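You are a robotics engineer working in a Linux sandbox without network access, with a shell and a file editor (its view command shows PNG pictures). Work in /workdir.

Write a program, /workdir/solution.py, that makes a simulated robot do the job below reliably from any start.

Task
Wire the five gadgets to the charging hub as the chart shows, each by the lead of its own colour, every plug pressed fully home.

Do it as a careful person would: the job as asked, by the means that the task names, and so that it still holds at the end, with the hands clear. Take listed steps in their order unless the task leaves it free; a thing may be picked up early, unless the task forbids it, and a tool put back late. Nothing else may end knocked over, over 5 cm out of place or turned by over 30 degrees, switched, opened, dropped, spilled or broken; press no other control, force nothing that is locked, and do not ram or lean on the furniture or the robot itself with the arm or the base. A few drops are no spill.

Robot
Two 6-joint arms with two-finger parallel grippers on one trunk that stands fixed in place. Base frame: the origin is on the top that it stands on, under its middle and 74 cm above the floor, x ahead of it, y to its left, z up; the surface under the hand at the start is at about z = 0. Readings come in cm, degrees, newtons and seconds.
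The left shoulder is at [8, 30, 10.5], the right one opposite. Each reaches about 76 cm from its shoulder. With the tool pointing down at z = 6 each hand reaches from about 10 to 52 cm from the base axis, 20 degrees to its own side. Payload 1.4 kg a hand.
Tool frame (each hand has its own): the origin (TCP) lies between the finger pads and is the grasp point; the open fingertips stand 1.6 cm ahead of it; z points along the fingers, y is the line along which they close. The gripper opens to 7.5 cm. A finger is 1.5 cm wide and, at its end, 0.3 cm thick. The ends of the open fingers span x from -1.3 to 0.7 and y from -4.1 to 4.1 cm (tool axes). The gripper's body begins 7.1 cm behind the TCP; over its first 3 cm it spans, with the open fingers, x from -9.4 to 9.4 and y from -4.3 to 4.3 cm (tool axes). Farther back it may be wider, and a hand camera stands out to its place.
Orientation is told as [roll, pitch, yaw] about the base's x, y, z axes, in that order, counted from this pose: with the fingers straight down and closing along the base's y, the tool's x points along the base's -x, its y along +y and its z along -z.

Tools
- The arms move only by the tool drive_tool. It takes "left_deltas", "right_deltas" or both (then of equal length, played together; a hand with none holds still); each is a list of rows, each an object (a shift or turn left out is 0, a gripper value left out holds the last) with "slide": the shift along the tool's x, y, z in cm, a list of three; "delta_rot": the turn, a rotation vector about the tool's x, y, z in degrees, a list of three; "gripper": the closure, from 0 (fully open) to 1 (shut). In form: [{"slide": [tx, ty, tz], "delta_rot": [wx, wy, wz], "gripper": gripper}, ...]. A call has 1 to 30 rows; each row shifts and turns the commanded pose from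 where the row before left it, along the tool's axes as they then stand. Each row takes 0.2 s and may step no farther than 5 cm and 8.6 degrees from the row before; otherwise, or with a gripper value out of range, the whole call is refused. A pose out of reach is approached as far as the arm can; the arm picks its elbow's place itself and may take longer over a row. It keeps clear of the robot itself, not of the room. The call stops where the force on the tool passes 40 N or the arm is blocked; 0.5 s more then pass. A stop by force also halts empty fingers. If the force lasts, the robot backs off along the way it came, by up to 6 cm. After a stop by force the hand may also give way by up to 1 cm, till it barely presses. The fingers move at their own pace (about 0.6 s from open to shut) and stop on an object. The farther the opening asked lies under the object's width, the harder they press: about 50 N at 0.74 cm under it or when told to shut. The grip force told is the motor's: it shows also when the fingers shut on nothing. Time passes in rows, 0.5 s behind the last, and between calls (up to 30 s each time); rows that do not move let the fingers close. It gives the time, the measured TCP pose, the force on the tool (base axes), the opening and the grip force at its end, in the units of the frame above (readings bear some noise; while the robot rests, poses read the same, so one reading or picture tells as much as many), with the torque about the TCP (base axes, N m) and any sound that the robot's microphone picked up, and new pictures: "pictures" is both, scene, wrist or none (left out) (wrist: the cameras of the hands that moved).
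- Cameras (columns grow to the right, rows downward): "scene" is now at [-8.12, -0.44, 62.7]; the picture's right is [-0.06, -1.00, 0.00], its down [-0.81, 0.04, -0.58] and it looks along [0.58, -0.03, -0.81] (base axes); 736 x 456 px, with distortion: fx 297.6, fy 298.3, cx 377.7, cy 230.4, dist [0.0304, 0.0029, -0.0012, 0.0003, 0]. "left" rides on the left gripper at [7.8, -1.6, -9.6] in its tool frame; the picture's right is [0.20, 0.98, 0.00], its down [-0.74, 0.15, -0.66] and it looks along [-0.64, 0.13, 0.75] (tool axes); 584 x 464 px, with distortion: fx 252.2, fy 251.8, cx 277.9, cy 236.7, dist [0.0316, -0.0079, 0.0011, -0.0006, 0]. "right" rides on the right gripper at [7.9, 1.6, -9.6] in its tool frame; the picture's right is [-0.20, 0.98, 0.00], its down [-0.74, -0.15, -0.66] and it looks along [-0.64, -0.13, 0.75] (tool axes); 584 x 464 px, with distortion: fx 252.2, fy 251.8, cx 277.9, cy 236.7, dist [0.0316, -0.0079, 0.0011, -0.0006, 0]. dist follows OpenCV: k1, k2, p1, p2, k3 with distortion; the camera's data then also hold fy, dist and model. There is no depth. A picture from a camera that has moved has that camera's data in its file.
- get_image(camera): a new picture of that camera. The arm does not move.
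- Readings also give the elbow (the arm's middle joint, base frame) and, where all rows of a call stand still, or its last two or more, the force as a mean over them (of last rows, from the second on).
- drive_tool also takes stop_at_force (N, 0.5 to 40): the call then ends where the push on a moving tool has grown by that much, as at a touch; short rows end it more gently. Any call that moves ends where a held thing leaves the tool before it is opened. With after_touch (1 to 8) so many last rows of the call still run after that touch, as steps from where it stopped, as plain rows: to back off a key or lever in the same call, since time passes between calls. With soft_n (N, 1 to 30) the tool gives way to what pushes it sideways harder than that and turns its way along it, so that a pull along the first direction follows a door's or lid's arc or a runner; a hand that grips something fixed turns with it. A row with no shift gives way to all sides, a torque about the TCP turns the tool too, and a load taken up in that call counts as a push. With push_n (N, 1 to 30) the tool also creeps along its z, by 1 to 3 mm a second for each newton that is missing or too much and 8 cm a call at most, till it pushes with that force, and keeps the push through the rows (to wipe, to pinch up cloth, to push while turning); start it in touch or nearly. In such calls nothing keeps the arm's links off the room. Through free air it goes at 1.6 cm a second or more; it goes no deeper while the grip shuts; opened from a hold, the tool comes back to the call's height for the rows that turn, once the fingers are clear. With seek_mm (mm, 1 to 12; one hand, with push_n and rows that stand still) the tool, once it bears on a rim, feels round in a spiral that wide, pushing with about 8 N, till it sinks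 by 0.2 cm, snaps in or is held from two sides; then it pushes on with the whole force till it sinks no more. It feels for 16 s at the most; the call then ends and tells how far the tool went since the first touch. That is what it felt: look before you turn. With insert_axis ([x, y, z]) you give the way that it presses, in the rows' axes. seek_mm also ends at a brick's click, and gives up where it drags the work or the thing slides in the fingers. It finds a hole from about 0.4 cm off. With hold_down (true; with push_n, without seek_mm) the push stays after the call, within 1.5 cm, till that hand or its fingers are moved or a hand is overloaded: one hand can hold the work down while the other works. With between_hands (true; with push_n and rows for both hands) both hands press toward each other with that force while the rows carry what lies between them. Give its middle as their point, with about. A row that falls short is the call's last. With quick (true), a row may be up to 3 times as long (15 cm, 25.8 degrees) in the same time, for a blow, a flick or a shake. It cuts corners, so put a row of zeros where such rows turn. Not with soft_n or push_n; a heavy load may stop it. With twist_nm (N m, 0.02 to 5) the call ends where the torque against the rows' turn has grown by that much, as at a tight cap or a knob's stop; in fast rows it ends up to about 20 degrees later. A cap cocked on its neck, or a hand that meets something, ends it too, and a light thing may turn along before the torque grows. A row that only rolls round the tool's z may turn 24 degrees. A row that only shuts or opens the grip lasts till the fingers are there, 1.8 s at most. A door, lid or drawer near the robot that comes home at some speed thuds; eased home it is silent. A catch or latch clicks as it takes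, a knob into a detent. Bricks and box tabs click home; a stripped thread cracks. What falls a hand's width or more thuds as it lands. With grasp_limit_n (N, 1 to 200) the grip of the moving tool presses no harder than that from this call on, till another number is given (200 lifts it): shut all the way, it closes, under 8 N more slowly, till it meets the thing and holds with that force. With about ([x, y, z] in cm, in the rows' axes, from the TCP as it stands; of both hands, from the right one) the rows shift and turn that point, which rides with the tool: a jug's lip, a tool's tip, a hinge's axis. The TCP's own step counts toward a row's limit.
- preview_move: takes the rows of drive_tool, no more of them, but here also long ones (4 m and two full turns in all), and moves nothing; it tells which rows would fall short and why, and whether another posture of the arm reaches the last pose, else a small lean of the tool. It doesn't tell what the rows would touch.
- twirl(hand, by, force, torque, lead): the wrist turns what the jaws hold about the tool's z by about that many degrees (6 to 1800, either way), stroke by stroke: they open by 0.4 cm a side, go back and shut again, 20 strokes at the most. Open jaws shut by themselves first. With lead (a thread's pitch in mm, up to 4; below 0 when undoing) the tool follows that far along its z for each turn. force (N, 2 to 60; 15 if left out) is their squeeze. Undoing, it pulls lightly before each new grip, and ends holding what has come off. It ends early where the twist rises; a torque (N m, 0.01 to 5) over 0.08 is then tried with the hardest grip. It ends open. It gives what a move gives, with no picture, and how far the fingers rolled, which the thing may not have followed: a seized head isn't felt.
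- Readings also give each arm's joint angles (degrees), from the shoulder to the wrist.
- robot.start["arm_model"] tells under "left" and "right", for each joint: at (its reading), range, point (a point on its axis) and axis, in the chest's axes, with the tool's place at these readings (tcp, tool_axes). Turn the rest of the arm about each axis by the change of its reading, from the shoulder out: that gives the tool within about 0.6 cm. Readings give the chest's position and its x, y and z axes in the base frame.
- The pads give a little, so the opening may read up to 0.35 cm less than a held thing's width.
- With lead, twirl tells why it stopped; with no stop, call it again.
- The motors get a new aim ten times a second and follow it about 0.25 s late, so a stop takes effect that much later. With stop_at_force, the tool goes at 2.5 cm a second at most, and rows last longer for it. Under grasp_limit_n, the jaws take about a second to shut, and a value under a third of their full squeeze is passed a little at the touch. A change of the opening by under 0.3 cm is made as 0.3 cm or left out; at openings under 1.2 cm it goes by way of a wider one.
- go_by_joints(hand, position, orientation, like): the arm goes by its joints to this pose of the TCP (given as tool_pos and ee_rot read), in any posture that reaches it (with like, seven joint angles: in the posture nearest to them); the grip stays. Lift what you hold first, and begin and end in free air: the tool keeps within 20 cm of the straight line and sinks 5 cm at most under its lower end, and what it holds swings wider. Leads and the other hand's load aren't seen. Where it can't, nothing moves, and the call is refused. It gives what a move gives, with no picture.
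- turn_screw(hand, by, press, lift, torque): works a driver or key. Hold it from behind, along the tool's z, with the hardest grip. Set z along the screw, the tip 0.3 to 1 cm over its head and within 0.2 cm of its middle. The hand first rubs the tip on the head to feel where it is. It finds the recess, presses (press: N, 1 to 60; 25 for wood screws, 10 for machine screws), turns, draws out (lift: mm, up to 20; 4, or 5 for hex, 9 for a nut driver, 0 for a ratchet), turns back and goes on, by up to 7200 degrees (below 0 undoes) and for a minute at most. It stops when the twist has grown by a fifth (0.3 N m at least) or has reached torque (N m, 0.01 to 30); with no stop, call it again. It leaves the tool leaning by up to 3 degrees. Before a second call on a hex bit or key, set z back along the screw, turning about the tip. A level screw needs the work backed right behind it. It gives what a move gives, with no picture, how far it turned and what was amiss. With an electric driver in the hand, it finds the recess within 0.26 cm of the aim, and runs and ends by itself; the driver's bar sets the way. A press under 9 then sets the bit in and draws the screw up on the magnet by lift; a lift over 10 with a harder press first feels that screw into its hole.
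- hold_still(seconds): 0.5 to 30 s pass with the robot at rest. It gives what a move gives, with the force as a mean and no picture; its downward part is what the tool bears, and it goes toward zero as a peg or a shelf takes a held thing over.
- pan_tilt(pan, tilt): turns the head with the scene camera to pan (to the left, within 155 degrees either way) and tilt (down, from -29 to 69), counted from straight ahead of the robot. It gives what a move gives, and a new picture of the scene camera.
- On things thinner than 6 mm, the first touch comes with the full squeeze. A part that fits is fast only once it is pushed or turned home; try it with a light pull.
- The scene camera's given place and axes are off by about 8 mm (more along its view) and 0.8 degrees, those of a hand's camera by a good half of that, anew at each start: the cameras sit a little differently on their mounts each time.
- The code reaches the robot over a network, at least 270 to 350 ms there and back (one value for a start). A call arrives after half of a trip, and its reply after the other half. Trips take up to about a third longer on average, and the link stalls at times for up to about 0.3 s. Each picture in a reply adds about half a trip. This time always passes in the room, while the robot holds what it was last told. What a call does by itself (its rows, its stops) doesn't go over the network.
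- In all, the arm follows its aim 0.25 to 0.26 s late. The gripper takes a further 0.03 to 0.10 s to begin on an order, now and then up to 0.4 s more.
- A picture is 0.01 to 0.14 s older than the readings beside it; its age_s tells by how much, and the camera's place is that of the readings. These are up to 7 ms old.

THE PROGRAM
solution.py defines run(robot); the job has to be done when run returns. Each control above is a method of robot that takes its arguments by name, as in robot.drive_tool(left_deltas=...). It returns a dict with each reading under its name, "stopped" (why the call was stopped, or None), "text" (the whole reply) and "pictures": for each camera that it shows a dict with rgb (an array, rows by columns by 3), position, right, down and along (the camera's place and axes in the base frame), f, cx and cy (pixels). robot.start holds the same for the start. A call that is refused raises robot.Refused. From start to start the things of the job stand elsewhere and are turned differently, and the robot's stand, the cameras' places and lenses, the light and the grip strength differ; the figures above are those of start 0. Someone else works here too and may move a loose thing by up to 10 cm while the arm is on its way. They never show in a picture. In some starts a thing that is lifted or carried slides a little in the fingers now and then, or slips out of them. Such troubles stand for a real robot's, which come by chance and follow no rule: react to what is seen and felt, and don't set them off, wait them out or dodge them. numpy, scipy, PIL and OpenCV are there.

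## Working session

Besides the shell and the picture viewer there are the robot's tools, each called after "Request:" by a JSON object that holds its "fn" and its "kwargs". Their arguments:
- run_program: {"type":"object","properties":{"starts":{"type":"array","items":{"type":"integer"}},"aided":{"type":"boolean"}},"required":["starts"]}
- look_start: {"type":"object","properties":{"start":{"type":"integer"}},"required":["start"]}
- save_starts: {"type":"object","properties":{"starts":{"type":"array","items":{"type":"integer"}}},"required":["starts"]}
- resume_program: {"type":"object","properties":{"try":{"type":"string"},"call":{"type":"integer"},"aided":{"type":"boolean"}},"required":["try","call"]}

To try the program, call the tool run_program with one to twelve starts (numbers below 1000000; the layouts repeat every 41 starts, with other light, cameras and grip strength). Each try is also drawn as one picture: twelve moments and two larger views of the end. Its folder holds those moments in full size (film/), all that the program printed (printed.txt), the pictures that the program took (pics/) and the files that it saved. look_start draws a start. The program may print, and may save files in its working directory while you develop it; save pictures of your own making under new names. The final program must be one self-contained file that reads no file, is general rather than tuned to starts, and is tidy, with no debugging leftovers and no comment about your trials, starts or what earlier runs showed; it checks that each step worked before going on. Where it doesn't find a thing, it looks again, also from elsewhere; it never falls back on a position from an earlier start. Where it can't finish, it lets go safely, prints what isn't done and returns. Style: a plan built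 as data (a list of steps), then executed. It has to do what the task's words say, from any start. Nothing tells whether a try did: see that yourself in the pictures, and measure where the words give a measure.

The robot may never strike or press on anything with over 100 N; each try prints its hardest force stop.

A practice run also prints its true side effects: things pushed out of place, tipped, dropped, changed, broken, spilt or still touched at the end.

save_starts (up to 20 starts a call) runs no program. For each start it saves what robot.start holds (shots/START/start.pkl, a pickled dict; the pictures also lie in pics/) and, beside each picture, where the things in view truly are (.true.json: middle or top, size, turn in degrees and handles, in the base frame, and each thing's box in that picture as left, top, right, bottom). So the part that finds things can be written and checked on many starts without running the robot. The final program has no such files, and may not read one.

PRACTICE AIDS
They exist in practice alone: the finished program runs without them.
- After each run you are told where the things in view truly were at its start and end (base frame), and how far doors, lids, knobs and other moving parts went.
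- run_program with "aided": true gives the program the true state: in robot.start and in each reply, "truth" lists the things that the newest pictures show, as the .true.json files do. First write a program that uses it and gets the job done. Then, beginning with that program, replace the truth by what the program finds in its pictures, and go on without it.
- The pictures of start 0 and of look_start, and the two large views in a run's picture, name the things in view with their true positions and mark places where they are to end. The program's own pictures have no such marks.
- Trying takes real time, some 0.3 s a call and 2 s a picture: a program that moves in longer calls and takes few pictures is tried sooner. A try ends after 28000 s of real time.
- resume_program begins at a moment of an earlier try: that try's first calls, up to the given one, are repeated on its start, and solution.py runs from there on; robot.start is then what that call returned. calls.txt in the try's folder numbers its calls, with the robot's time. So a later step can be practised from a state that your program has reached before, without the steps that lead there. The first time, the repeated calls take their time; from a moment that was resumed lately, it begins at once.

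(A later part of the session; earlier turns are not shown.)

Request:
{"fn": "run_program", "kwargs": {"starts": [82,83,84,86,87,89,90,92,93,96,98,99]}}

```text
start 82: the program ran to its end; ended at 985 s after 343 calls; force stops 0; side effects: none; picture: runs/020_start82/film.png
truly, at the start (base frame, cm): red lead middle [21.7, 26.8, 0.2]; red small plug middle [23.9, 40.2, 0.6], turned 0.0 degrees; blue lead middle [30.1, 24.4, 0.2]; blue wide plug middle [29.6, 34.5, 0.5], turned -10.0 degrees; blue small plug middle [33.9, 33.6, 0.5], turned -10.0 degrees; white lead middle [24.0, -9.8, 0.2]; white wide plug middle [21.2, -0.1, 0.5], turned 4.0 degrees; white small plug middle [25.6, 0.0, 0.5], turned 4.0 degrees; yellow lead middle [15.7, -26.2, 0.2]; yellow wide plug middle [13.3, -12.3, 0.5], turned 1.0 degrees; yellow small plug middle [17.7, -12.2, 0.6], turned 1.0 degrees; green lead middle [35.9, -27.3, 0.2]; green wide plug middle [37.0, -13.8, 0.5], turned 12.0 degrees; green small plug middle [41.3, -13.0, 0.5], turned 12.0 degrees; emergency lantern middle [45.6, -22.6, 7.5], turned -85.0 degrees; pocket radio middle [45.0, 32.5, 4.3], turned -94.0 degrees
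truly, at the end (base frame, cm): red lead middle [34.4, 16.0, 2.1]; red wide plug middle [42.0, 4.5, 2.8], turned -90.0 degrees; red small plug middle [44.2, 32.4, 2.8], turned -90.0 degrees; blue lead middle [33.4, 15.1, 1.7]; blue wide plug middle [42.0, 11.7, 2.8], turned -91.0 degrees; blue small plug middle [41.5, 20.7, 2.8], turned -89.0 degrees; white lead middle [33.3, -8.1, 1.6]; white wide plug middle [42.0, -2.7, 2.9], turned -90.0 degrees; white small plug middle [43.5, -12.1, 2.7], turned -91.0 degrees; yellow lead middle [30.5, -6.7, 1.4]; yellow wide plug middle [42.0, 8.1, 2.9], turned -90.0 degrees; yellow small plug middle [42.0, -22.2, 2.8], turned -90.0 degrees; green lead middle [31.4, -17.0, 1.0]; green wide plug middle [42.0, 0.9, 2.8], turned -89.0 degrees; green small plug middle [41.2, -35.9, 2.8], turned -90.0 degrees
All five gadgets are wired to the hub.

start 83: the program ran to its end; ended at 36 s after 14 calls; force stops 0; side effects: none; picture: runs/020_start83/film.png
truly, at the start (base frame, cm): red lead middle [9.7, 54.9, 0.2]; red wide plug middle [12.1, 68.3, 0.5], turned -19.0 degrees; red small plug middle [16.3, 66.8, 0.6], turned -19.0 degrees; blue lead middle [35.6, 73.6, 0.2]; blue wide plug middle [39.0, 83.1, 0.5], turned -32.0 degrees; blue small plug middle [42.7, 80.6, 0.5], turned -32.0 degrees; white lead middle [27.5, 40.5, 0.2]; white wide plug middle [27.8, 50.6, 0.5], turned -14.0 degrees; white small plug middle [32.1, 49.4, 0.5], turned -14.0 degrees; yellow lead middle [19.4, 14.4, 0.2]; yellow wide plug middle [13.7, 27.2, 0.5], turned 15.0 degrees; yellow small plug middle [18.0, 28.4, 0.6], turned 15.0 degrees; green lead middle [36.4, 10.0, 0.2]; green wide plug middle [36.3, 22.6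, 0.5], turned 29.0 degrees; green small plug middle [40.2, 24.6, 0.5], turned 29.0 degrees; wifi router middle [47.6, 27.3, 7.3], turned -91.0 degrees
truly, at the end (base frame, cm): red lead middle [9.7, 54.9, 0.2]; red wide plug middle [12.1, 68.3, 0.5], turned -19.0 degrees; red small plug middle [16.3, 66.8, 0.6], turned -19.0 degrees; blue lead middle [35.6, 73.6, 0.2]; blue wide plug middle [39.0, 83.1, 0.5], turned -32.0 degrees; blue small plug middle [42.7, 80.6, 0.5], turned -32.0 degrees; white lead middle [27.5, 40.5, 0.2]; white wide plug middle [27.8, 50.6, 0.5], turned -14.0 degrees; white small plug middle [32.1, 49.4, 0.5], turned -14.0 degrees; yellow lead middle [19.4, 14.4, 0.2]; yellow wide plug middle [13.7, 27.2, 0.5], turned 15.0 degrees; yellow small plug middle [18.0, 28.4, 0.6], turned 15.0 degrees; green lead middle [36.4, 10.0, 0.2]; green wide plug middle [36.3, 22.6, 0.5], turned 29.0 degrees; green small plug middle [40.2, 24.6, 0.5], turned 29.0 degrees
Could not calibrate the arms: a gadget is nowhere to be seen.
Could not calibrate the arms: a gadget is nowhere to be seen.
Not done: wire the gadgets

start 84: the program ran to its end; ended at 3044 s after 1000 calls; force stops 0; side effects: none; picture: runs/020_start84/film.png
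truly, at the start (base frame, cm): red lead middle [21.4, 30.1, 0.3]; blue lead middle [25.1, 25.9, 0.2]; blue wide plug middle [22.6, 35.7, 0.5], turned 1.0 degrees; blue small plug middle [27.1, 35.7, 0.5], turned 1.0 degrees; white lead middle [20.0, -10.4, 0.2]; white wide plug middle [17.7, -0.6, 0.5], turned 1.0 degrees; white small plug middle [22.1, -0.6, 0.5], turned 1.0 degrees; yellow lead middle [23.2, -27.4, 0.2]; yellow wide plug middle [19.6, -13.8, 0.5], turned 6.0 degrees; yellow small plug middle [24.0, -13.3, 0.6], turned 6.0 degrees; green lead middle [38.2, -27.9, 0.2]; green wide plug middle [32.1, -14.2, 0.5], turned 16.0 degrees; green small plug middle [36.4, -13.1, 0.5], turned 16.0 degrees; battery pack middle [47.1, 26.2, 6.9], turned -90.0 degrees; pocket radio middle [43.6, 37.6, 4.3], turned -102.0 degrees; emergency lantern middle [46.1, -18.7, 7.5], turned -94.0 degrees
truly, at the end (base frame, cm): red lead middle [29.4, 29.6, 0.8]; red wide plug middle [20.5, 42.8, 0.5], turned -2.0 degrees; red small plug middle [44.2, 37.5, 2.8], turned -90.0 degrees; blue lead middle [33.5, 20.6, 1.5]; blue wide plug middle [42.0, 16.7, 2.8], turned -91.0 degrees; blue small plug middle [41.5, 26.2, 2.8], turned -88.0 degrees; white lead middle [23.3, 0.7, 0.9]; white wide plug middle [12.6, 8.1, 0.5], turned 34.0 degrees; white small plug middle [35.4, 6.2, 2.8], turned -89.0 degrees; yellow lead middle [27.7, -7.2, 0.7]; yellow wide plug middle [34.7, 11.5, 0.5], turned -40.0 degrees; yellow small plug middle [41.8, -18.9, 2.8], turned -91.0 degrees; green lead middle [28.7, -33.4, 0.3]; green wide plug middle [33.4, -25.5, 0.5], turned -64.0 degrees; green small plug middle [45.1, -28.3, 0.5], turned -87.0 degrees
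was.
Could not stand the gadgets against the rail: the wifi router is no longer where it was.
Could not plug the green lead into the mosquito trap: the mosquito trap is no longer where it was.
Could not plug the green lead into the mosquito trap: the mosquito trap is no longer where it was.
Could not plug the green lead into port 4: no arm gets at the hub's socket for the green lead.
Could not plug the green lead into port 4: no arm gets at the hub's socket for the green lead.
Could not plug the yellow lead into port 2: the hub is no longer where it was.
Could not plug the yellow lead into port 2: the hub is no longer where it was.
Could not plug the white lead into the wifi router: the white plug sits askew in the fingers.
Could not plug the white lead into the wifi router: the white plug does not go into the wifi router.
Could not plug the white lead into port 5: no arm gets at the hub's socket for the white lead.
Could not plug the white lead into port 5: no arm gets at the hub's socket for the white lead.
Could not plug the red lead into port 3: no arm gets at the hub's socket for the red lead.
Could not plug the red lead into port 3: no arm gets at the hub's socket for the red lead.
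Could not stand the gadgets against the rail: the wifi router is no longer where it was.
Could not stand the gadgets against the rail: the wifi router is no longer where it was.
Could not plug the green lead into the mosquito trap: the mosquito trap is no longer where it was.
Could not plug the green lead into the mosquito trap: the mosquito trap is no longer where it was.
Could not plug the green lead into port 4: the right arm does not fold.
Could not plug the green lead into port 4: no arm gets at the hub's socket for the green lead.
Could not plug the yellow lead into port 2: no arm gets at the hub's socket for the yellow lead.
Could not plug the yellow lead into port 2: no arm gets at the hub's socket for the yellow lead.
Could not plug the white lead into port 5: no arm gets at the hub's socket for the white lead.
Could not plug the white lead into port 5: no arm gets at the hub's socket for the white lead.
Could not plug the red lead into port 3: no arm gets at the hub's socket for the red lead.
Could not plug the red lead into port 3: no arm gets at the hub's socket for the red lead.
Not done: plug the green lead into the mosquito trap; plug the green lead into port 4; plug the yellow lead into port 2; plug the red lead into port 3; plug the white lead into port 5

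start 86: the program ran to its end; ended at 3553 s after 1214 calls; force stops 1, the hardest at 43 N; side effects: none; picture: runs/020_start86/film.png
truly, at the start (base frame, cm): red lead middle [14.2, 17.8, 0.2]; red wide plug middle [18.5, 30.7, 0.5], turned -28.0 degrees; red small plug middle [22.4, 28.7, 0.6], turned -28.0 degrees; blue lead middle [24.7, 17.3, 0.2]; blue wide plug middle [29.2, 26.3, 0.5], turned -40.0 degrees; blue small plug middle [32.5, 23.4, 0.5], turned -40.0 degrees; white lead middle [25.0, -9.9, 1.3]; white wide plug middle [24.3, -4.6, 0.5], turned 24.0 degrees; white small plug middle [28.4, -3.0, 0.5], turned 23.0 degrees; yellow lead middle [29.6, -27.9, 0.4]; yellow wide plug middle [22.7, -16.2, 0.5], turned 13.0 degrees; yellow small plug middle [26.8, -13.6, 0.6], turned 24.0 degrees; green lead middle [30.7, -25.7, 0.3]; green wide plug middle [32.5, -10.1, 0.5], turned -10.0 degrees; green small plug middle [36.7, -12.9, 0.5], turned -6.0 degrees; pocket radio middle [41.3, 30.8, 4.3], turned -86.0 degrees
truly, at the end (base frame, cm): red lead middle [34.3, 16.3, 1.2]; red wide plug middle [42.0, 4.4, 2.8], turned -88.0 degrees; red small plug middle [44.1, 30.7, 2.8], turned -89.0 degrees; blue lead middle [35.3, 24.4, 2.9]; blue wide plug middle [42.0, 11.7, 2.8], turned -91.0 degrees; blue small plug middle [33.9, 29.6, 0.7], turned 68.0 degrees; white lead middle [36.8, -4.0, 2.0]; white wide plug middle [42.0, -2.8, 2.8], turned -89.0 degrees; white small plug middle [42.4, -12.8, 2.9], turned -65.0 degrees; yellow lead middle [31.7, -9.9, 1.1]; yellow wide plug middle [42.0, 8.1, 2.8], turned -89.0 degrees; yellow small plug middle [42.0, -24.1, 2.8], turned -90.0 degrees; green lead middle [31.1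, -16.9, 1.3]; green wide plug middle [42.0, 0.9, 2.8], turned -89.0 degrees; green small plug middle [40.2, -35.6, 2.8], turned -97.0 degrees
Could not stand the gadgets against the rail: the wifi router is no longer where it was.
Could not stand the gadgets against the rail: the wifi router is no longer where it was.
Could not plug the blue lead into the battery pack: the blue plug does not go into the battery pack.
Could not plug the blue lead into the battery pack: the blue plug does not go into the battery pack.
Could not plug the white lead into the wifi router: the white plug does not go into the wifi router.
Could not plug the white lead into the wifi router: no arm gets at the gadget's socket for the white lead.
Could not plug the red lead into the pocket radio: the red plug for the gadget is nowhere to be seen.
Could not plug the red lead into the pocket radio: the red plug for the gadget is nowhere to be seen.
Could not plug the red lead into port 3: the fingers missed the red plug.
Could not stand the gadgets against the rail: the wifi router is no longer where it was.
Could not stand the gadgets against the rail: the wifi router is no longer where it was.
Could not plug the red lead into the pocket radio: the red plug does not lie as it should.
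Could not plug the blue lead into the battery pack: the blue plug does not go into the battery pack.
Could not plug the blue lead into the battery pack: the blue plug does not go into the battery pack.
Could not stand the gadgets against the rail: the gadgets do not stand against the rail.
Could not stand the gadgets against the rail: the gadgets do not stand against the rail.
Could not plug the blue lead into the battery pack: the blue plug does not lie as it should.
Could not plug the blue lead into the battery pack: the blue plug does not lie as it should.
Not done: plug the blue lead into the battery pack

start 87: the program ran to its end; ended at 2274 s after 700 calls; force stops 0; side effects: none; picture: runs/020_start87/film.png
truly, at the start (base frame, cm): red lead middle [9.6, 55.4, 0.2]; red wide plug middle [10.0, 68.9, 0.5], turned -11.0 degrees; red small plug middle [14.3, 68.1, 0.6], turned -11.0 degrees; blue lead middle [34.3, 62.6, 0.2]; blue wide plug middle [27.7, 70.2, 0.5], turned 28.0 degrees; blue small plug middle [31.6, 72.2, 0.5], turned 28.0 degrees; white lead middle [19.9, 28.9, 0.2]; white small plug middle [27.7, 35.2, 0.5], turned -38.0 degrees; yellow lead middle [26.7, 8.0, 0.2]; yellow wide plug middle [20.5, 20.6, 0.5], turned 17.0 degrees; yellow small plug middle [24.7, 21.9, 0.6], turned 17.0 degrees; green lead middle [34.5, 5.9, 0.2]; green wide plug middle [32.6, 20.8, 0.5], turned -1.0 degrees; green small plug middle [37.0, 20.6, 0.5], turned -1.0 degrees; wifi router middle [37.0, 38.3, 7.3], turned -84.0 degrees; emergency lantern middle [44.1, 17.5, 7.5], turned -98.0 degrees
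truly, at the end (base frame, cm): red lead middle [28.7, 64.1, 0.9]; red wide plug middle [11.0, 69.7, 0.5], turned 66.0 degrees; red small plug middle [44.1, 73.2, 2.8], turned -89.0 degrees; blue lead middle [29.5, 58.6, 0.9]; blue wide plug middle [28.8, 69.2, 0.5], turned -25.0 degrees; blue small plug middle [41.5, 60.9, 2.9], turned -89.0 degrees; white lead middle [29.6, 47.6, 0.8]; white wide plug middle [42.0, 51.7, 2.7], turned -89.0 degrees; white small plug middle [30.0, 34.2, 0.5], turned -169.0 degrees; yellow lead middle [27.9, 30.0, 0.7]; yellow wide plug middle [35.8, 47.8, 0.6], turned -70.0 degrees; yellow small plug middle [42.0, 17.1, 2.8], turned -90.0 degrees; green lead middle [32.4, 1.3, 0.8]; green wide plug middle [33.3, 17.4, 0.5], turned -6.0 degrees; green small plug middle [41.2, 4.1, 2.8], turned -91.0 degrees
the blue lead into the battery pack: the blue plug does not go into the battery pack.
Could not stand the gadgets against the rail: the gadgets do not stand against the rail.
Could not stand the gadgets against the rail: the gadgets do not stand against the rail.
Could not plug the yellow lead into port 2: the yellow plug does not lie as it should.
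Could not plug the yellow lead into port 2: the hub is no longer where it was.
Could not plug the green lead into port 4: no arm gets at the hub's socket for the green lead.
Could not plug the green lead into port 4: no arm gets at the hub's socket for the green lead.
Could not plug the white lead into port 5: no arm gets at the hub's socket for the white lead.
Could not plug the white lead into port 5: no arm gets at the hub's socket for the white lead.
Could not plug the white lead into the wifi router: no arm gets at the gadget's socket for the white lead.
Could not plug the white lead into the wifi router: no arm gets at the gadget's socket for the white lead.
Could not plug the red lead into port 3: no arm gets at the hub's socket for the red lead.
Could not plug the red lead into port 3: no arm gets at the hub's socket for the red lead.
Could not stand the gadgets against the rail: the gadgets do not stand against the rail.
Could not stand the gadgets against the rail: the gadgets do not stand against the rail.
Could not plug the yellow lead into port 2: the hub is no longer where it was.
Could not plug the yellow lead into port 2: the hub is no longer where it was.
Could not plug the green lead into port 4: no arm gets at the hub's socket for the green lead.
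Could not plug the green lead into port 4: no arm gets at the hub's socket for the green lead.
Could not plug the white lead into the wifi router: no arm gets at the gadget's socket for the white lead.
Could not plug the white lead into the wifi router: no arm gets at the gadget's socket for the white lead.
Could not plug the white lead into port 5: no arm gets at the hub's socket for the white lead.
Could not plug the white lead into port 5: no arm gets at the hub's socket for the white lead.
Could not plug the red lead into port 3: no arm gets at the hub's socket for the red lead.
Could not plug the red lead into port 3: no arm gets at the hub's socket for the red lead.
Not done: plug the yellow lead into port 2; plug the green lead into port 4; plug the white lead into the wifi router; plug the white lead into port 5; plug the red lead into port 3

start 89: the program ran to its end; ended at 1567 s after 482 calls; force stops 0; side effects: none; picture: runs/020_start89/film.png
truly, at the start (base frame, cm): red lead middle [24.4, 23.4, 0.2]; red wide plug middle [19.4, 35.4, 0.5], turned 24.0 degrees; red small plug middle [23.4, 37.2, 0.6], turned 24.0 degrees; blue lead middle [32.0, 17.8, 0.3]; blue wide plug middle [28.5, 25.9, 0.5], turned 10.0 degrees; blue small plug middle [32.8, 26.5, 0.5], turned 10.0 degrees; white lead middle [27.5, -12.7, 0.2]; white wide plug middle [28.4, -2.7, 0.5], turned -15.0 degrees; white small plug middle [32.6, -4.0, 0.5], turned -15.0 degrees; yellow lead middle [29.6, -35.3, 0.3]; yellow wide plug middle [27.0, -21.4, 0.5], turned 2.0 degrees; yellow small plug middle [31.4, -21.3, 0.6], turned 2.0 degrees; green lead middle [32.1, -26.2, 0.3]; green wide plug middle [31.8, -11.3, 0.5], turned -4.0 degrees; green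 small plug middle [36.2, -11.7, 0.5], turned -4.0 degrees; pocket radio middle [42.8, 24.5, 4.3], turned -78.0 degrees
truly, at the end (base frame, cm): red lead middle [27.4, 24.5, 0.9]; red wide plug middle [19.1, 38.4, 0.5], turned 20.0 degrees; red small plug middle [44.1, 29.6, 2.8], turned -89.0 degrees; blue lead middle [21.3, 10.8, 0.9]; blue wide plug middle [25.6, 17.2, 0.5], turned -64.0 degrees; blue small plug middle [33.3, 10.1, 2.7], turned -95.0 degrees; white lead middle [33.3, -8.1, 1.3]; white wide plug middle [42.0, -2.7, 2.8], turned -90.0 degrees; white small plug middle [43.5, -12.9, 2.8], turned -90.0 degrees; yellow lead middle [31.3, -12.7, 1.0]; yellow wide plug middle [20.2, -8.9, 0.5], turned 0.0 degrees; yellow small plug middle [41.8, 4.3, 1.0], turned -38.0 degrees; green lead middle [30.6, -16.3, 1.2]; green wide plug middle [42.0, 0.9, 2.8], turned -89.0 degrees; green small plug middle [41.2, -34.8, 2.8], turned -93.0 degrees
onger where it was.
Could not plug the red lead into port 3: the right arm stopped: it fell short.
Could not plug the red lead into port 3: no arm gets at the hub's socket for the red lead.
Could not plug the blue lead into the battery pack: the right arm does not fold.
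Could not plug the blue lead into port 1: no arm gets at the hub's socket for the blue lead.
Could not plug the blue lead into port 1: no arm gets at the hub's socket for the blue lead.
Could not plug the yellow lead into the emergency lantern: no hand can get at the yellow plug.
Could not plug the yellow lead into the emergency lantern: no hand can get at the yellow plug.
Could not plug the yellow lead into port 2: no arm gets at the hub's socket for the yellow lead.
Could not plug the yellow lead into port 2: no arm gets at the hub's socket for the yellow lead.
Could not plug the yellow lead into the emergency lantern: no hand can get at the yellow plug.
Could not plug the yellow lead into the emergency lantern: no hand can get at the yellow plug.
Could not plug the yellow lead into port 2: no arm gets at the hub's socket for the yellow lead.
Could not plug the yellow lead into port 2: no arm gets at the hub's socket for the yellow lead.
Could not plug the blue lead into port 1: no arm gets at the hub's socket for the blue lead.
Could not plug the blue lead into port 1: no arm gets at the hub's socket for the blue lead.
Could not plug the red lead into port 3: no arm gets at the hub's socket for the red lead.
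Could not plug the red lead into port 3: no arm gets at the hub's socket for the red lead.
Could not plug the yellow lead into the emergency lantern: no hand can get at the yellow plug.
Could not plug the yellow lead into the emergency lantern: no hand can get at the yellow plug.
Could not plug the yellow lead into port 2: no arm gets at the hub's socket for the yellow lead.
Could not plug the yellow lead into port 2: no arm gets at the hub's socket for the yellow lead.
Could not plug the blue lead into port 1: no arm gets at the hub's socket for the blue lead.
Could not plug the blue lead into port 1: no arm gets at the hub's socket for the blue lead.
Could not plug the red lead into port 3: no arm gets at the hub's socket for the red lead.
Could not plug the red lead into port 3: no arm gets at the hub's socket for the red lead.
Not done: plug the yellow lead into the emergency lantern; plug the yellow lead into port 2; plug the blue lead into port 1; plug the red lead into port 3

start 90: the program ran to its end; ended at 3475 s after 1148 calls; force stops 2, the hardest at 40 N; side effects: none; picture: runs/020_start90/film.png
truly, at the start (base frame, cm): red lead middle [26.0, 13.5, 0.2]; red wide plug middle [21.4, 25.3, 0.5], turned 29.0 degrees; red small plug middle [25.2, 27.4, 0.6], turned 29.0 degrees; blue lead middle [36.2, 23.8, 0.2]; blue wide plug middle [31.6, 32.5, 0.5], turned 22.0 degrees; blue small plug middle [35.8, 34.0, 0.5], turned 22.0 degrees; white lead middle [32.5, 0.3, 0.4]; white wide plug middle [34.1, 4.7, 0.5], turned 27.0 degrees; white small plug middle [38.1, 6.5, 0.5], turned 27.0 degrees; yellow lead middle [20.8, -18.3, 0.2]; yellow wide plug middle [11.0, -8.2, 0.5], turned 35.0 degrees; yellow small plug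 middle [14.6, -5.6, 0.6], turned 35.0 degrees; green lead middle [34.2, -17.3, 0.2]; green wide plug middle [31.8, -3.2, 0.5], turned 15.0 degrees; green small plug middle [36.1, -2.2, 0.5], turned 15.0 degrees; pocket radio middle [46.1, 33.3, 4.3], turned -68.0 degrees
truly, at the end (base frame, cm): red lead middle [38.7, 17.3, 1.1]; red wide plug middle [42.0, 4.5, 2.9], turned -90.0 degrees; red small plug middle [44.2, 34.8, 2.8], turned -89.0 degrees; blue lead middle [32.8, 14.6, 1.4]; blue wide plug middle [42.0, 11.8, 2.8], turned -92.0 degrees; blue small plug middle [41.2, 20.0, 2.7], turned -90.0 degrees; white lead middle [33.8, -6.6, 1.5]; white wide plug middle [42.0, -2.8, 2.8], turned -89.0 degrees; white small plug middle [42.5, -12.8, 2.7], turned -63.0 degrees; yellow lead middle [30.9, -7.8, 1.2]; yellow wide plug middle [42.0, 8.1, 2.8], turned -88.0 degrees; yellow small plug middle [42.0, -23.5, 2.8], turned -91.0 degrees; green lead middle [30.8, -17.6, 0.8]; green wide plug middle [42.0, 0.9, 2.8], turned -89.0 degrees; green small plug middle [35.7, -35.4, 0.7], turned 45.0 degrees
Could not stand the gadgets against the rail: the wifi router is no longer where it was.
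Could not stand the gadgets against the rail: the wifi router is no longer where it was.
Could not plug the white lead into the wifi router: the white plug does not go into the wifi router.
Could not plug the white lead into the wifi router: the white plug does not go into the wifi router.
Could not plug the green lead into the mosquito trap: the green plug does not go into the mosquito trap.
Could not plug the green lead into the mosquito trap: the green plug does not go into the mosquito trap.
Could not plug the green lead into port 4: this is the green plug for the gadget.
Could not plug the red lead into the pocket radio: the red plug does not go into the pocket radio.
Could not plug the blue lead into the battery pack: this is the blue plug for the hub.
Could not plug the blue lead into the battery pack: this is the blue plug for the hub.
Could not plug the blue lead into port 1: the fingers missed the blue plug.
Could not stand the gadgets against the rail: the wifi router is no longer where it was.
Could not stand the gadgets against the rail: the wifi router is no longer where it was.
Could not plug the white lead into the wifi router: the white plug does not go into the wifi router.
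Could not plug the green lead into the mosquito trap: the green plug does not go into the mosquito trap.
Could not plug the green lead into the mosquito trap: the green plug does not go into the mosquito trap.
Could not plug the blue lead into the battery pack: the blue plug does not go into the battery pack.
Could not plug the blue lead into the battery pack: no hand can get at the blue plug.
Could not plug the green lead into the mosquito trap: the green plug does not go into the mosquito trap.
Could not plug the green lead into the mosquito trap: the green plug does not go into the mosquito trap.
Could not plug the blue lead into the battery pack: no hand can get at the blue plug.
Could not plug the blue lead into the battery pack: the fingers missed the blue plug.
Not done: plug the green lead into the mosquito trap; plug the blue lead into the battery pack

start 92: the program ran to its end; ended at 2442 s after 814 calls; force stops 2, the hardest at 46 N; side effects: none; picture: runs/020_start92/film.png
truly, at the start (base frame, cm): red lead middle [23.3, 24.7, 0.2]; red wide plug middle [27.6, 37.7, 0.5], turned -30.0 degrees; red small plug middle [31.4, 35.4, 0.6], turned -30.0 degrees; blue lead middle [33.7, 18.4, 0.2]; blue wide plug middle [28.2, 26.9, 0.5], turned 21.0 degrees; blue small plug middle [32.3, 28.3, 0.5], turned 21.0 degrees; white lead middle [22.3, -6.9, 0.2]; white wide plug middle [20.9, 3.2, 0.5], turned -5.0 degrees; white small plug middle [25.3, 2.7, 0.5], turned -5.0 degrees; yellow lead middle [18.7, -29.9, 0.2]; yellow wide plug middle [17.2, -15.9, 0.5], turned -3.0 degrees; yellow small plug middle [21.6, -16.1, 0.6], turned -3.0 degrees; green lead middle [30.2, -22.7, 0.2]; green wide plug middle [31.0, -7.7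, 0.5], turned -12.0 degrees; green small plug middle [35.3, -8.7, 0.5], turned -12.0 degrees; pocket radio middle [41.4, 32.7, 4.3], turned -102.0 degrees
truly, at the end (base frame, cm): red lead middle [33.1, 19.8, 1.8]; red wide plug middle [42.0, 4.5, 2.8], turned -91.0 degrees; red small plug middle [44.1, 35.1, 2.8], turned -89.0 degrees; blue lead middle [31.4, 16.6, 1.2]; blue wide plug middle [42.0, 11.7, 2.8], turned -90.0 degrees; blue small plug middle [34.8, 26.0, 1.0], turned -64.0 degrees; white lead middle [37.2, 11.4, 2.8]; white wide plug middle [42.0, -2.7, 2.8], turned -91.0 degrees; white small plug middle [41.5, 25.7, 2.9], turned -86.0 degrees; yellow lead middle [30.7, -7.3, 1.3]; yellow wide plug middle [42.0, 8.1, 2.8], turned -89.0 degrees; yellow small plug middle [41.8, -22.8, 2.8], turned -91.0 degrees; green lead middle [31.1, -16.9, 1.0]; green wide plug middle [42.0, 0.9, 2.8], turned -89.0 degrees; green small plug middle [41.2, -35.5, 2.8], turned -91.0 degrees
Could not stand the gadgets against the rail: the wifi router is no longer where it was.
Could not stand the gadgets against the rail: the wifi router is no longer where it was.
Could not plug the white lead into the wifi router: the white plug does not go into the wifi router.
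Could not plug the white lead into the wifi router: the wifi router is no longer where it was.
Could not plug the blue lead into the battery pack: the blue plug does not go into the battery pack.
Could not plug the blue lead into the battery pack: the blue plug sits askew in the fingers.
Could not stand the gadgets against the rail: the wifi router is no longer where it was.
Could not stand the gadgets against the rail: the wifi router is no longer where it was.
Could not plug the blue lead into the battery pack: the blue plug does not go into the battery pack.
Could not plug the blue lead into the battery pack: the blue plug has slipped.
Could not plug the white lead into the wifi router: the wifi router is no longer where it was.
Could not plug the white lead into the wifi router: the wifi router is no longer where it was.
Could not stand the gadgets against the rail: the wifi router is no longer where it was.
Could not stand the gadgets against the rail: the wifi router is no longer where it was.
Could not plug the white lead into the wifi router: the wifi router is no longer where it was.
Could not plug the white lead into the wifi router: the wifi router is no longer where it was.
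Not done: plug the white lead into the wifi router

start 93: the program ran to its end; ended at 1194 s after 409 calls; force stops 0; side effects: none; picture: runs/020_start93/film.png
truly, at the start (base frame, cm): red lead middle [23.0, 41.7, 0.3]; red wide plug middle [21.2, 54.8, 0.5], turned 7.0 degrees; red small plug middle [25.5, 55.3, 0.6], turned 7.0 degrees; blue lead middle [20.8, 38.8, 0.2]; blue wide plug middle [18.3, 48.6, 0.5], turned 2.0 degrees; blue small plug middle [22.7, 48.6, 0.5], turned 2.0 degrees; white lead middle [23.5, 14.4, 0.2]; white wide plug middle [25.1, 24.3, 0.5], turned -22.0 degrees; white small plug middle [29.2, 22.6, 0.5], turned -22.0 degrees; yellow lead middle [10.7, -4.1, 0.2]; yellow wide plug middle [11.8, 9.9, 0.5], turned -14.0 degrees; yellow small plug middle [16.1, 8.9, 0.6], turned -14.0 degrees; green lead middle [32.0, -2.3, 0.2]; green wide plug middle [35.7, 12.2, 0.5], turned -23.0 degrees; green small plug middle [39.7, 10.4, 0.5], turned -23.0 degrees; battery pack middle [43.2, 40.2, 6.9], turned -73.0 degrees
truly, at the end (base frame, cm): red lead middle [35.7, 36.8, 1.7]; red wide plug middle [42.0, 24.5, 2.8], turned -89.0 degrees; red small plug middle [44.2, 54.3, 2.8], turned -90.0 degrees; blue lead middle [35.2, 35.9, 2.0]; blue wide plug middle [42.0, 31.7, 2.8], turned -90.0 degrees; blue small plug middle [41.5, 44.4, 2.8], turned -89.0 degrees; white lead middle [33.4, 11.4, 1.6]; white wide plug middle [42.0, 17.3, 2.9], turned -90.0 degrees; white small plug middle [43.5, 7.8, 2.8], turned -91.0 degrees; yellow lead middle [30.8, 12.5, 1.3]; yellow wide plug middle [42.0, 28.1, 2.9], turned -90.0 degrees; yellow small plug middle [42.0, -2.8, 2.8], turned -90.0 degrees; green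 lead middle [30.5, 2.7, 1.0]; green wide plug middle [42.0, 20.9, 2.8], turned -89.0 degrees; green small plug middle [41.2, -15.7, 2.8], turned -92.0 degrees
Could not stand the gadgets against the rail: the gadgets do not stand against the rail.
Could not stand the gadgets against the rail: the gadgets do not stand against the rail.
Could not plug the blue lead into the battery pack: the blue plug does not go into the battery pack.
All five gadgets are wired to the hub.

start 96: the program ran to its end; ended at 1765 s after 529 calls; force stops 0; side effects: none; picture: runs/020_start96/film.png
truly, at the start (base frame, cm): red lead middle [28.0, 13.5, 0.2]; red wide plug middle [19.7, 24.3, 0.5], turned 28.0 degrees; red small plug middle [23.6, 26.4, 0.6], turned 28.0 degrees; blue lead middle [41.2, 23.4, 0.2]; blue wide plug middle [41.4, 33.5, 0.5], turned -14.0 degrees; blue small plug middle [45.6, 32.4, 0.5], turned -14.0 degrees; white lead middle [17.9, -12.1, 0.2]; white wide plug middle [20.1, -2.3, 0.5], turned -25.0 degrees; white small plug middle [24.0, -4.3, 0.5], turned -25.0 degrees; yellow lead middle [19.3, -40.6, 0.2]; yellow wide plug middle [17.5, -26.7, 0.5], turned -2.0 degrees; yellow small plug middle [21.9, -26.8, 0.6], turned -2.0 degrees; green lead middle [38.3, -33.0, 0.2]; green wide plug middle [42.9, -22.7, 0.5], turned 19.0 degrees; green small plug middle [47.1, -21.4, 0.5], turned 19.0 degrees; emergency lantern middle [46.9, -32.4, 7.5], turned -82.0 degrees
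truly, at the end (base frame, cm): red lead middle [28.3, 12.6, 0.6]; red wide plug middle [17.9, 25.3, 0.5], turned 18.0 degrees; red small plug middle [44.2, 19.6, 2.8], turned -90.0 degrees; blue lead middle [21.3, 1.1, 1.0]; blue wide plug middle [25.4, 11.5, 0.5], turned -48.0 degrees; blue small plug middle [33.4, -1.1, 2.8], turned -92.0 degrees; white lead middle [22.8, -13.4, 0.9]; white wide plug middle [20.3, -2.1, 0.5], turned -13.0 degrees; white small plug middle [35.4, -11.7, 2.8], turned -89.0 degrees; yellow lead middle [24.2, -37.4, 0.7]; yellow wide plug middle [17.0, -23.1, 0.5], turned -11.0 degrees; yellow small plug middle [42.0, -32.3, 2.8], turned -90.0 degrees; green lead middle [27.3, -43.0, 0.6]; green wide plug middle [31.1, -30.9, 0.5], turned 15.0 degrees; green small plug middle [41.2, -46.1, 2.8], turned -89.0 degrees
 into port 3: no arm gets at the hub's socket for the red lead.
Could not plug the yellow lead into port 2: no arm gets at the hub's socket for the yellow lead.
Could not plug the yellow lead into port 2: no arm gets at the hub's socket for the yellow lead.
Could not plug the blue lead into port 1: no arm gets at the hub's socket for the blue lead.
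Could not plug the blue lead into port 1: no arm gets at the hub's socket for the blue lead.
Could not plug the green lead into port 4: no arm gets at the hub's socket for the green lead.
Could not plug the green lead into port 4: no arm gets at the hub's socket for the green lead.
Could not plug the blue lead into port 1: no arm gets at the hub's socket for the blue lead.
Could not plug the blue lead into port 1: no arm gets at the hub's socket for the blue lead.
Could not plug the red lead into port 3: no arm gets at the hub's socket for the red lead.
Could not plug the red lead into port 3: no arm gets at the hub's socket for the red lead.
Could not plug the yellow lead into port 2: no arm gets at the hub's socket for the yellow lead.
Could not plug the yellow lead into port 2: no arm gets at the hub's socket for the yellow lead.
Could not plug the white lead into port 5: no arm gets at the hub's socket for the white lead.
Could not plug the white lead into port 5: no arm gets at the hub's socket for the white lead.
Could not plug the green lead into port 4: no arm gets at the hub's socket for the green lead.
Could not plug the green lead into port 4: no arm gets at the hub's socket for the green lead.
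Could not plug the blue lead into port 1: no arm gets at the hub's socket for the blue lead.
Could not plug the blue lead into port 1: no arm gets at the hub's socket for the blue lead.
Could not plug the red lead into port 3: no arm gets at the hub's socket for the red lead.
Could not plug the red lead into port 3: no arm gets at the hub's socket for the red lead.
Could not plug the yellow lead into port 2: no arm gets at the hub's socket for the yellow lead.
Could not plug the yellow lead into port 2: no arm gets at the hub's socket for the yellow lead.
Could not plug the white lead into port 5: no arm gets at the hub's socket for the white lead.
Could not plug the white lead into port 5: no arm gets at the hub's socket for the white lead.
Not done: plug the green lead into port 4; plug the blue lead into port 1; plug the red lead into port 3; plug the yellow lead into port 2; plug the white lead into port 5

start 98: the program ran to its end; ended at 1797 s after 675 calls; force stops 0; side effects: none; picture: runs/020_start98/film.png
truly, at the start (base frame, cm): red lead middle [13.1, 16.8, 0.2]; red wide plug middle [16.7, 29.9, 0.5], turned -24.0 degrees; red small plug middle [20.7, 28.1, 0.6], turned -24.0 degrees; blue lead middle [30.7, 6.5, 0.2]; blue wide plug middle [28.2, 16.3, 0.5], turned 2.0 degrees; blue small plug middle [32.6, 16.3, 0.5], turned 2.0 degrees; white lead middle [32.2, -19.4, 0.4]; white wide plug middle [32.8, -13.8, 0.5], turned 30.0 degrees; white small plug middle [36.7, -11.8, 0.5], turned 30.0 degrees; yellow lead middle [14.3, -29.6, 0.2]; yellow wide plug middle [12.1, -15.7, 0.5], turned 0.0 degrees; yellow small plug middle [16.5, -15.7, 0.6], turned 0.0 degrees; green lead middle [34.2, -39.3, 0.2]; green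 wide plug middle [30.6, -24.7, 0.5], turned 6.0 degrees; green small plug middle [34.9, -24.4, 0.5], turned 6.0 degrees; wifi router middle [45.6, -22.7, 7.3], turned -103.0 degrees
truly, at the end (base frame, cm): red lead middle [34.3, 9.6, 1.6]; red wide plug middle [42.0, -5.4, 2.8], turned -92.0 degrees; red small plug middle [44.2, 24.0, 2.8], turned -90.0 degrees; blue lead middle [33.5, 8.0, 1.4]; blue wide plug middle [42.0, 1.7, 2.8], turned -90.0 degrees; blue small plug middle [40.9, 13.1, 2.8], turned -114.0 degrees; white lead middle [32.7, -13.2, 0.8]; white wide plug middle [42.0, -12.7, 2.8], turned -90.0 degrees; white small plug middle [37.4, -22.5, 0.5], turned -95.0 degrees; yellow lead middle [31.8, -21.7, 1.4]; yellow wide plug middle [42.0, -2.0, 2.8], turned -86.0 degrees; yellow small plug middle [40.1, -36.0, 2.8], turned -79.0 degrees; green lead middle [30.5, -26.4, 1.2]; green wide plug middle [42.0, -9.1, 2.8], turned -89.0 degrees; green small plug middle [41.2, -45.4, 2.9], turned -91.0 degrees
Could not stand the gadgets against the rail: the battery pack is no longer where it was.
Could not stand the gadgets against the rail: the battery pack is no longer where it was.
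Could not plug the white lead into the wifi router: the white plug sits askew in the fingers.
Could not plug the white lead into the wifi router: the white plug sits askew in the fingers.
Could not plug the green lead into the mosquito trap: the fingers missed the green plug.
Could not plug the green lead into the mosquito trap: the fingers missed the green plug.
Could not plug the red lead into port 3: this is the red plug for the gadget.
Could not plug the yellow lead into port 2: the left arm stopped: it fell short.
Could not plug the green lead into the mosquito trap: the green plug for the gadget is nowhere to be seen.
Could not plug the green lead into the mosquito trap: the green plug for the gadget is nowhere to be seen.
Could not plug the white lead into the wifi router: the white plug sits askew in the fingers.
Could not plug the white lead into the wifi router: the white plug sits askew in the fingers.
Could not plug the white lead into the wifi router: the white plug sits askew in the fingers.
Could not plug the white lead into the wifi router: the white plug sits askew in the fingers.
Could not plug the green lead into the mosquito trap: the green plug for the gadget is nowhere to be seen.
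Not done: plug the white lead into the wifi router

start 99: the program ran to its end; ended at 1452 s after 494 calls; force stops 1, the hardest at 40 N; side effects: none; picture: runs/020_start99/film.png
truly, at the start (base frame, cm): red lead middle [32.4, 20.4, 0.2]; red wide plug middle [29.7, 33.7, 0.5], turned 2.0 degrees; red small plug middle [34.1, 33.9, 0.6], turned 2.0 degrees; blue lead middle [29.8, 4.1, 0.3]; blue wide plug middle [27.1, 13.9, 0.5], turned 3.0 degrees; blue small plug middle [31.5, 13.9, 0.5], turned 2.0 degrees; white lead middle [23.1, -15.9, 0.2]; white wide plug middle [22.8, -5.8, 0.5], turned -11.0 degrees; white small plug middle [27.1, -6.7, 0.5], turned -11.0 degrees; yellow lead middle [17.6, -32.9, 0.2]; yellow wide plug middle [14.1, -19.2, 0.5], turned 5.0 degrees; yellow small plug middle [18.5, -18.8, 0.6], turned 5.0 degrees; green lead middle [36.7, -32.7, 0.2]; green wide plug middle [33.2, -19.2, 0.5], turned 25.0 degrees; green small plug middle [37.2, -17.4, 0.5], turned 25.0 degrees; pocket radio middle [44.2, 23.4, 4.3], turned -96.0 degrees
truly, at the end (base frame, cm): red lead middle [40.3, 6.6, 2.9]; red wide plug middle [42.0, -5.5, 2.8], turned -89.0 degrees; red small plug middle [43.8, 22.4, 2.8], turned -85.0 degrees; blue lead middle [32.2, 0.2, 1.1]; blue wide plug middle [42.0, 1.7, 2.8], turned -90.0 degrees; blue small plug middle [35.3, 8.2, 1.0], turned -19.0 degrees; white lead middle [33.3, -18.3, 1.5]; white wide plug middle [42.0, -12.7, 2.9], turned -89.0 degrees; white small plug middle [43.5, -22.3, 2.8], turned -90.0 degrees; yellow lead middle [30.8, -17.4, 1.2]; yellow wide plug middle [42.0, -1.9, 2.8], turned -89.0 degrees; yellow small plug middle [42.0, -32.7, 2.8],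 turned -90.0 degrees; green lead middle [37.0, -27.5, 1.8]; green wide plug middle [42.0, -9.1, 2.8], turned -89.0 degrees; green small plug middle [40.8, -43.7, 2.8], turned -98.0 degrees
Could not stand the gadgets against the rail: the right arm stopped: stopped in row 4 (right hand): the force on the tool passed its limit at 40 N (the readings are from after the stop); the commanded pose is now the measured one.
Could not stand the gadgets against the rail: the battery pack is no longer where it was.
Could not plug the blue lead into the battery pack: the blue plug does not go into the battery pack.
Could not plug the blue lead into the battery pack: the battery pack is no longer where it was.
Could not plug the blue lead into the battery pack: no hand can get at the blue plug.
Could not plug the blue lead into the battery pack: no hand can get at the blue plug.
Could not plug the blue lead into the battery pack: no hand can get at the blue plug.
Could not plug the blue lead into the battery pack: no hand can get at the blue plug.
Not done: plug the blue lead into the battery pack
```

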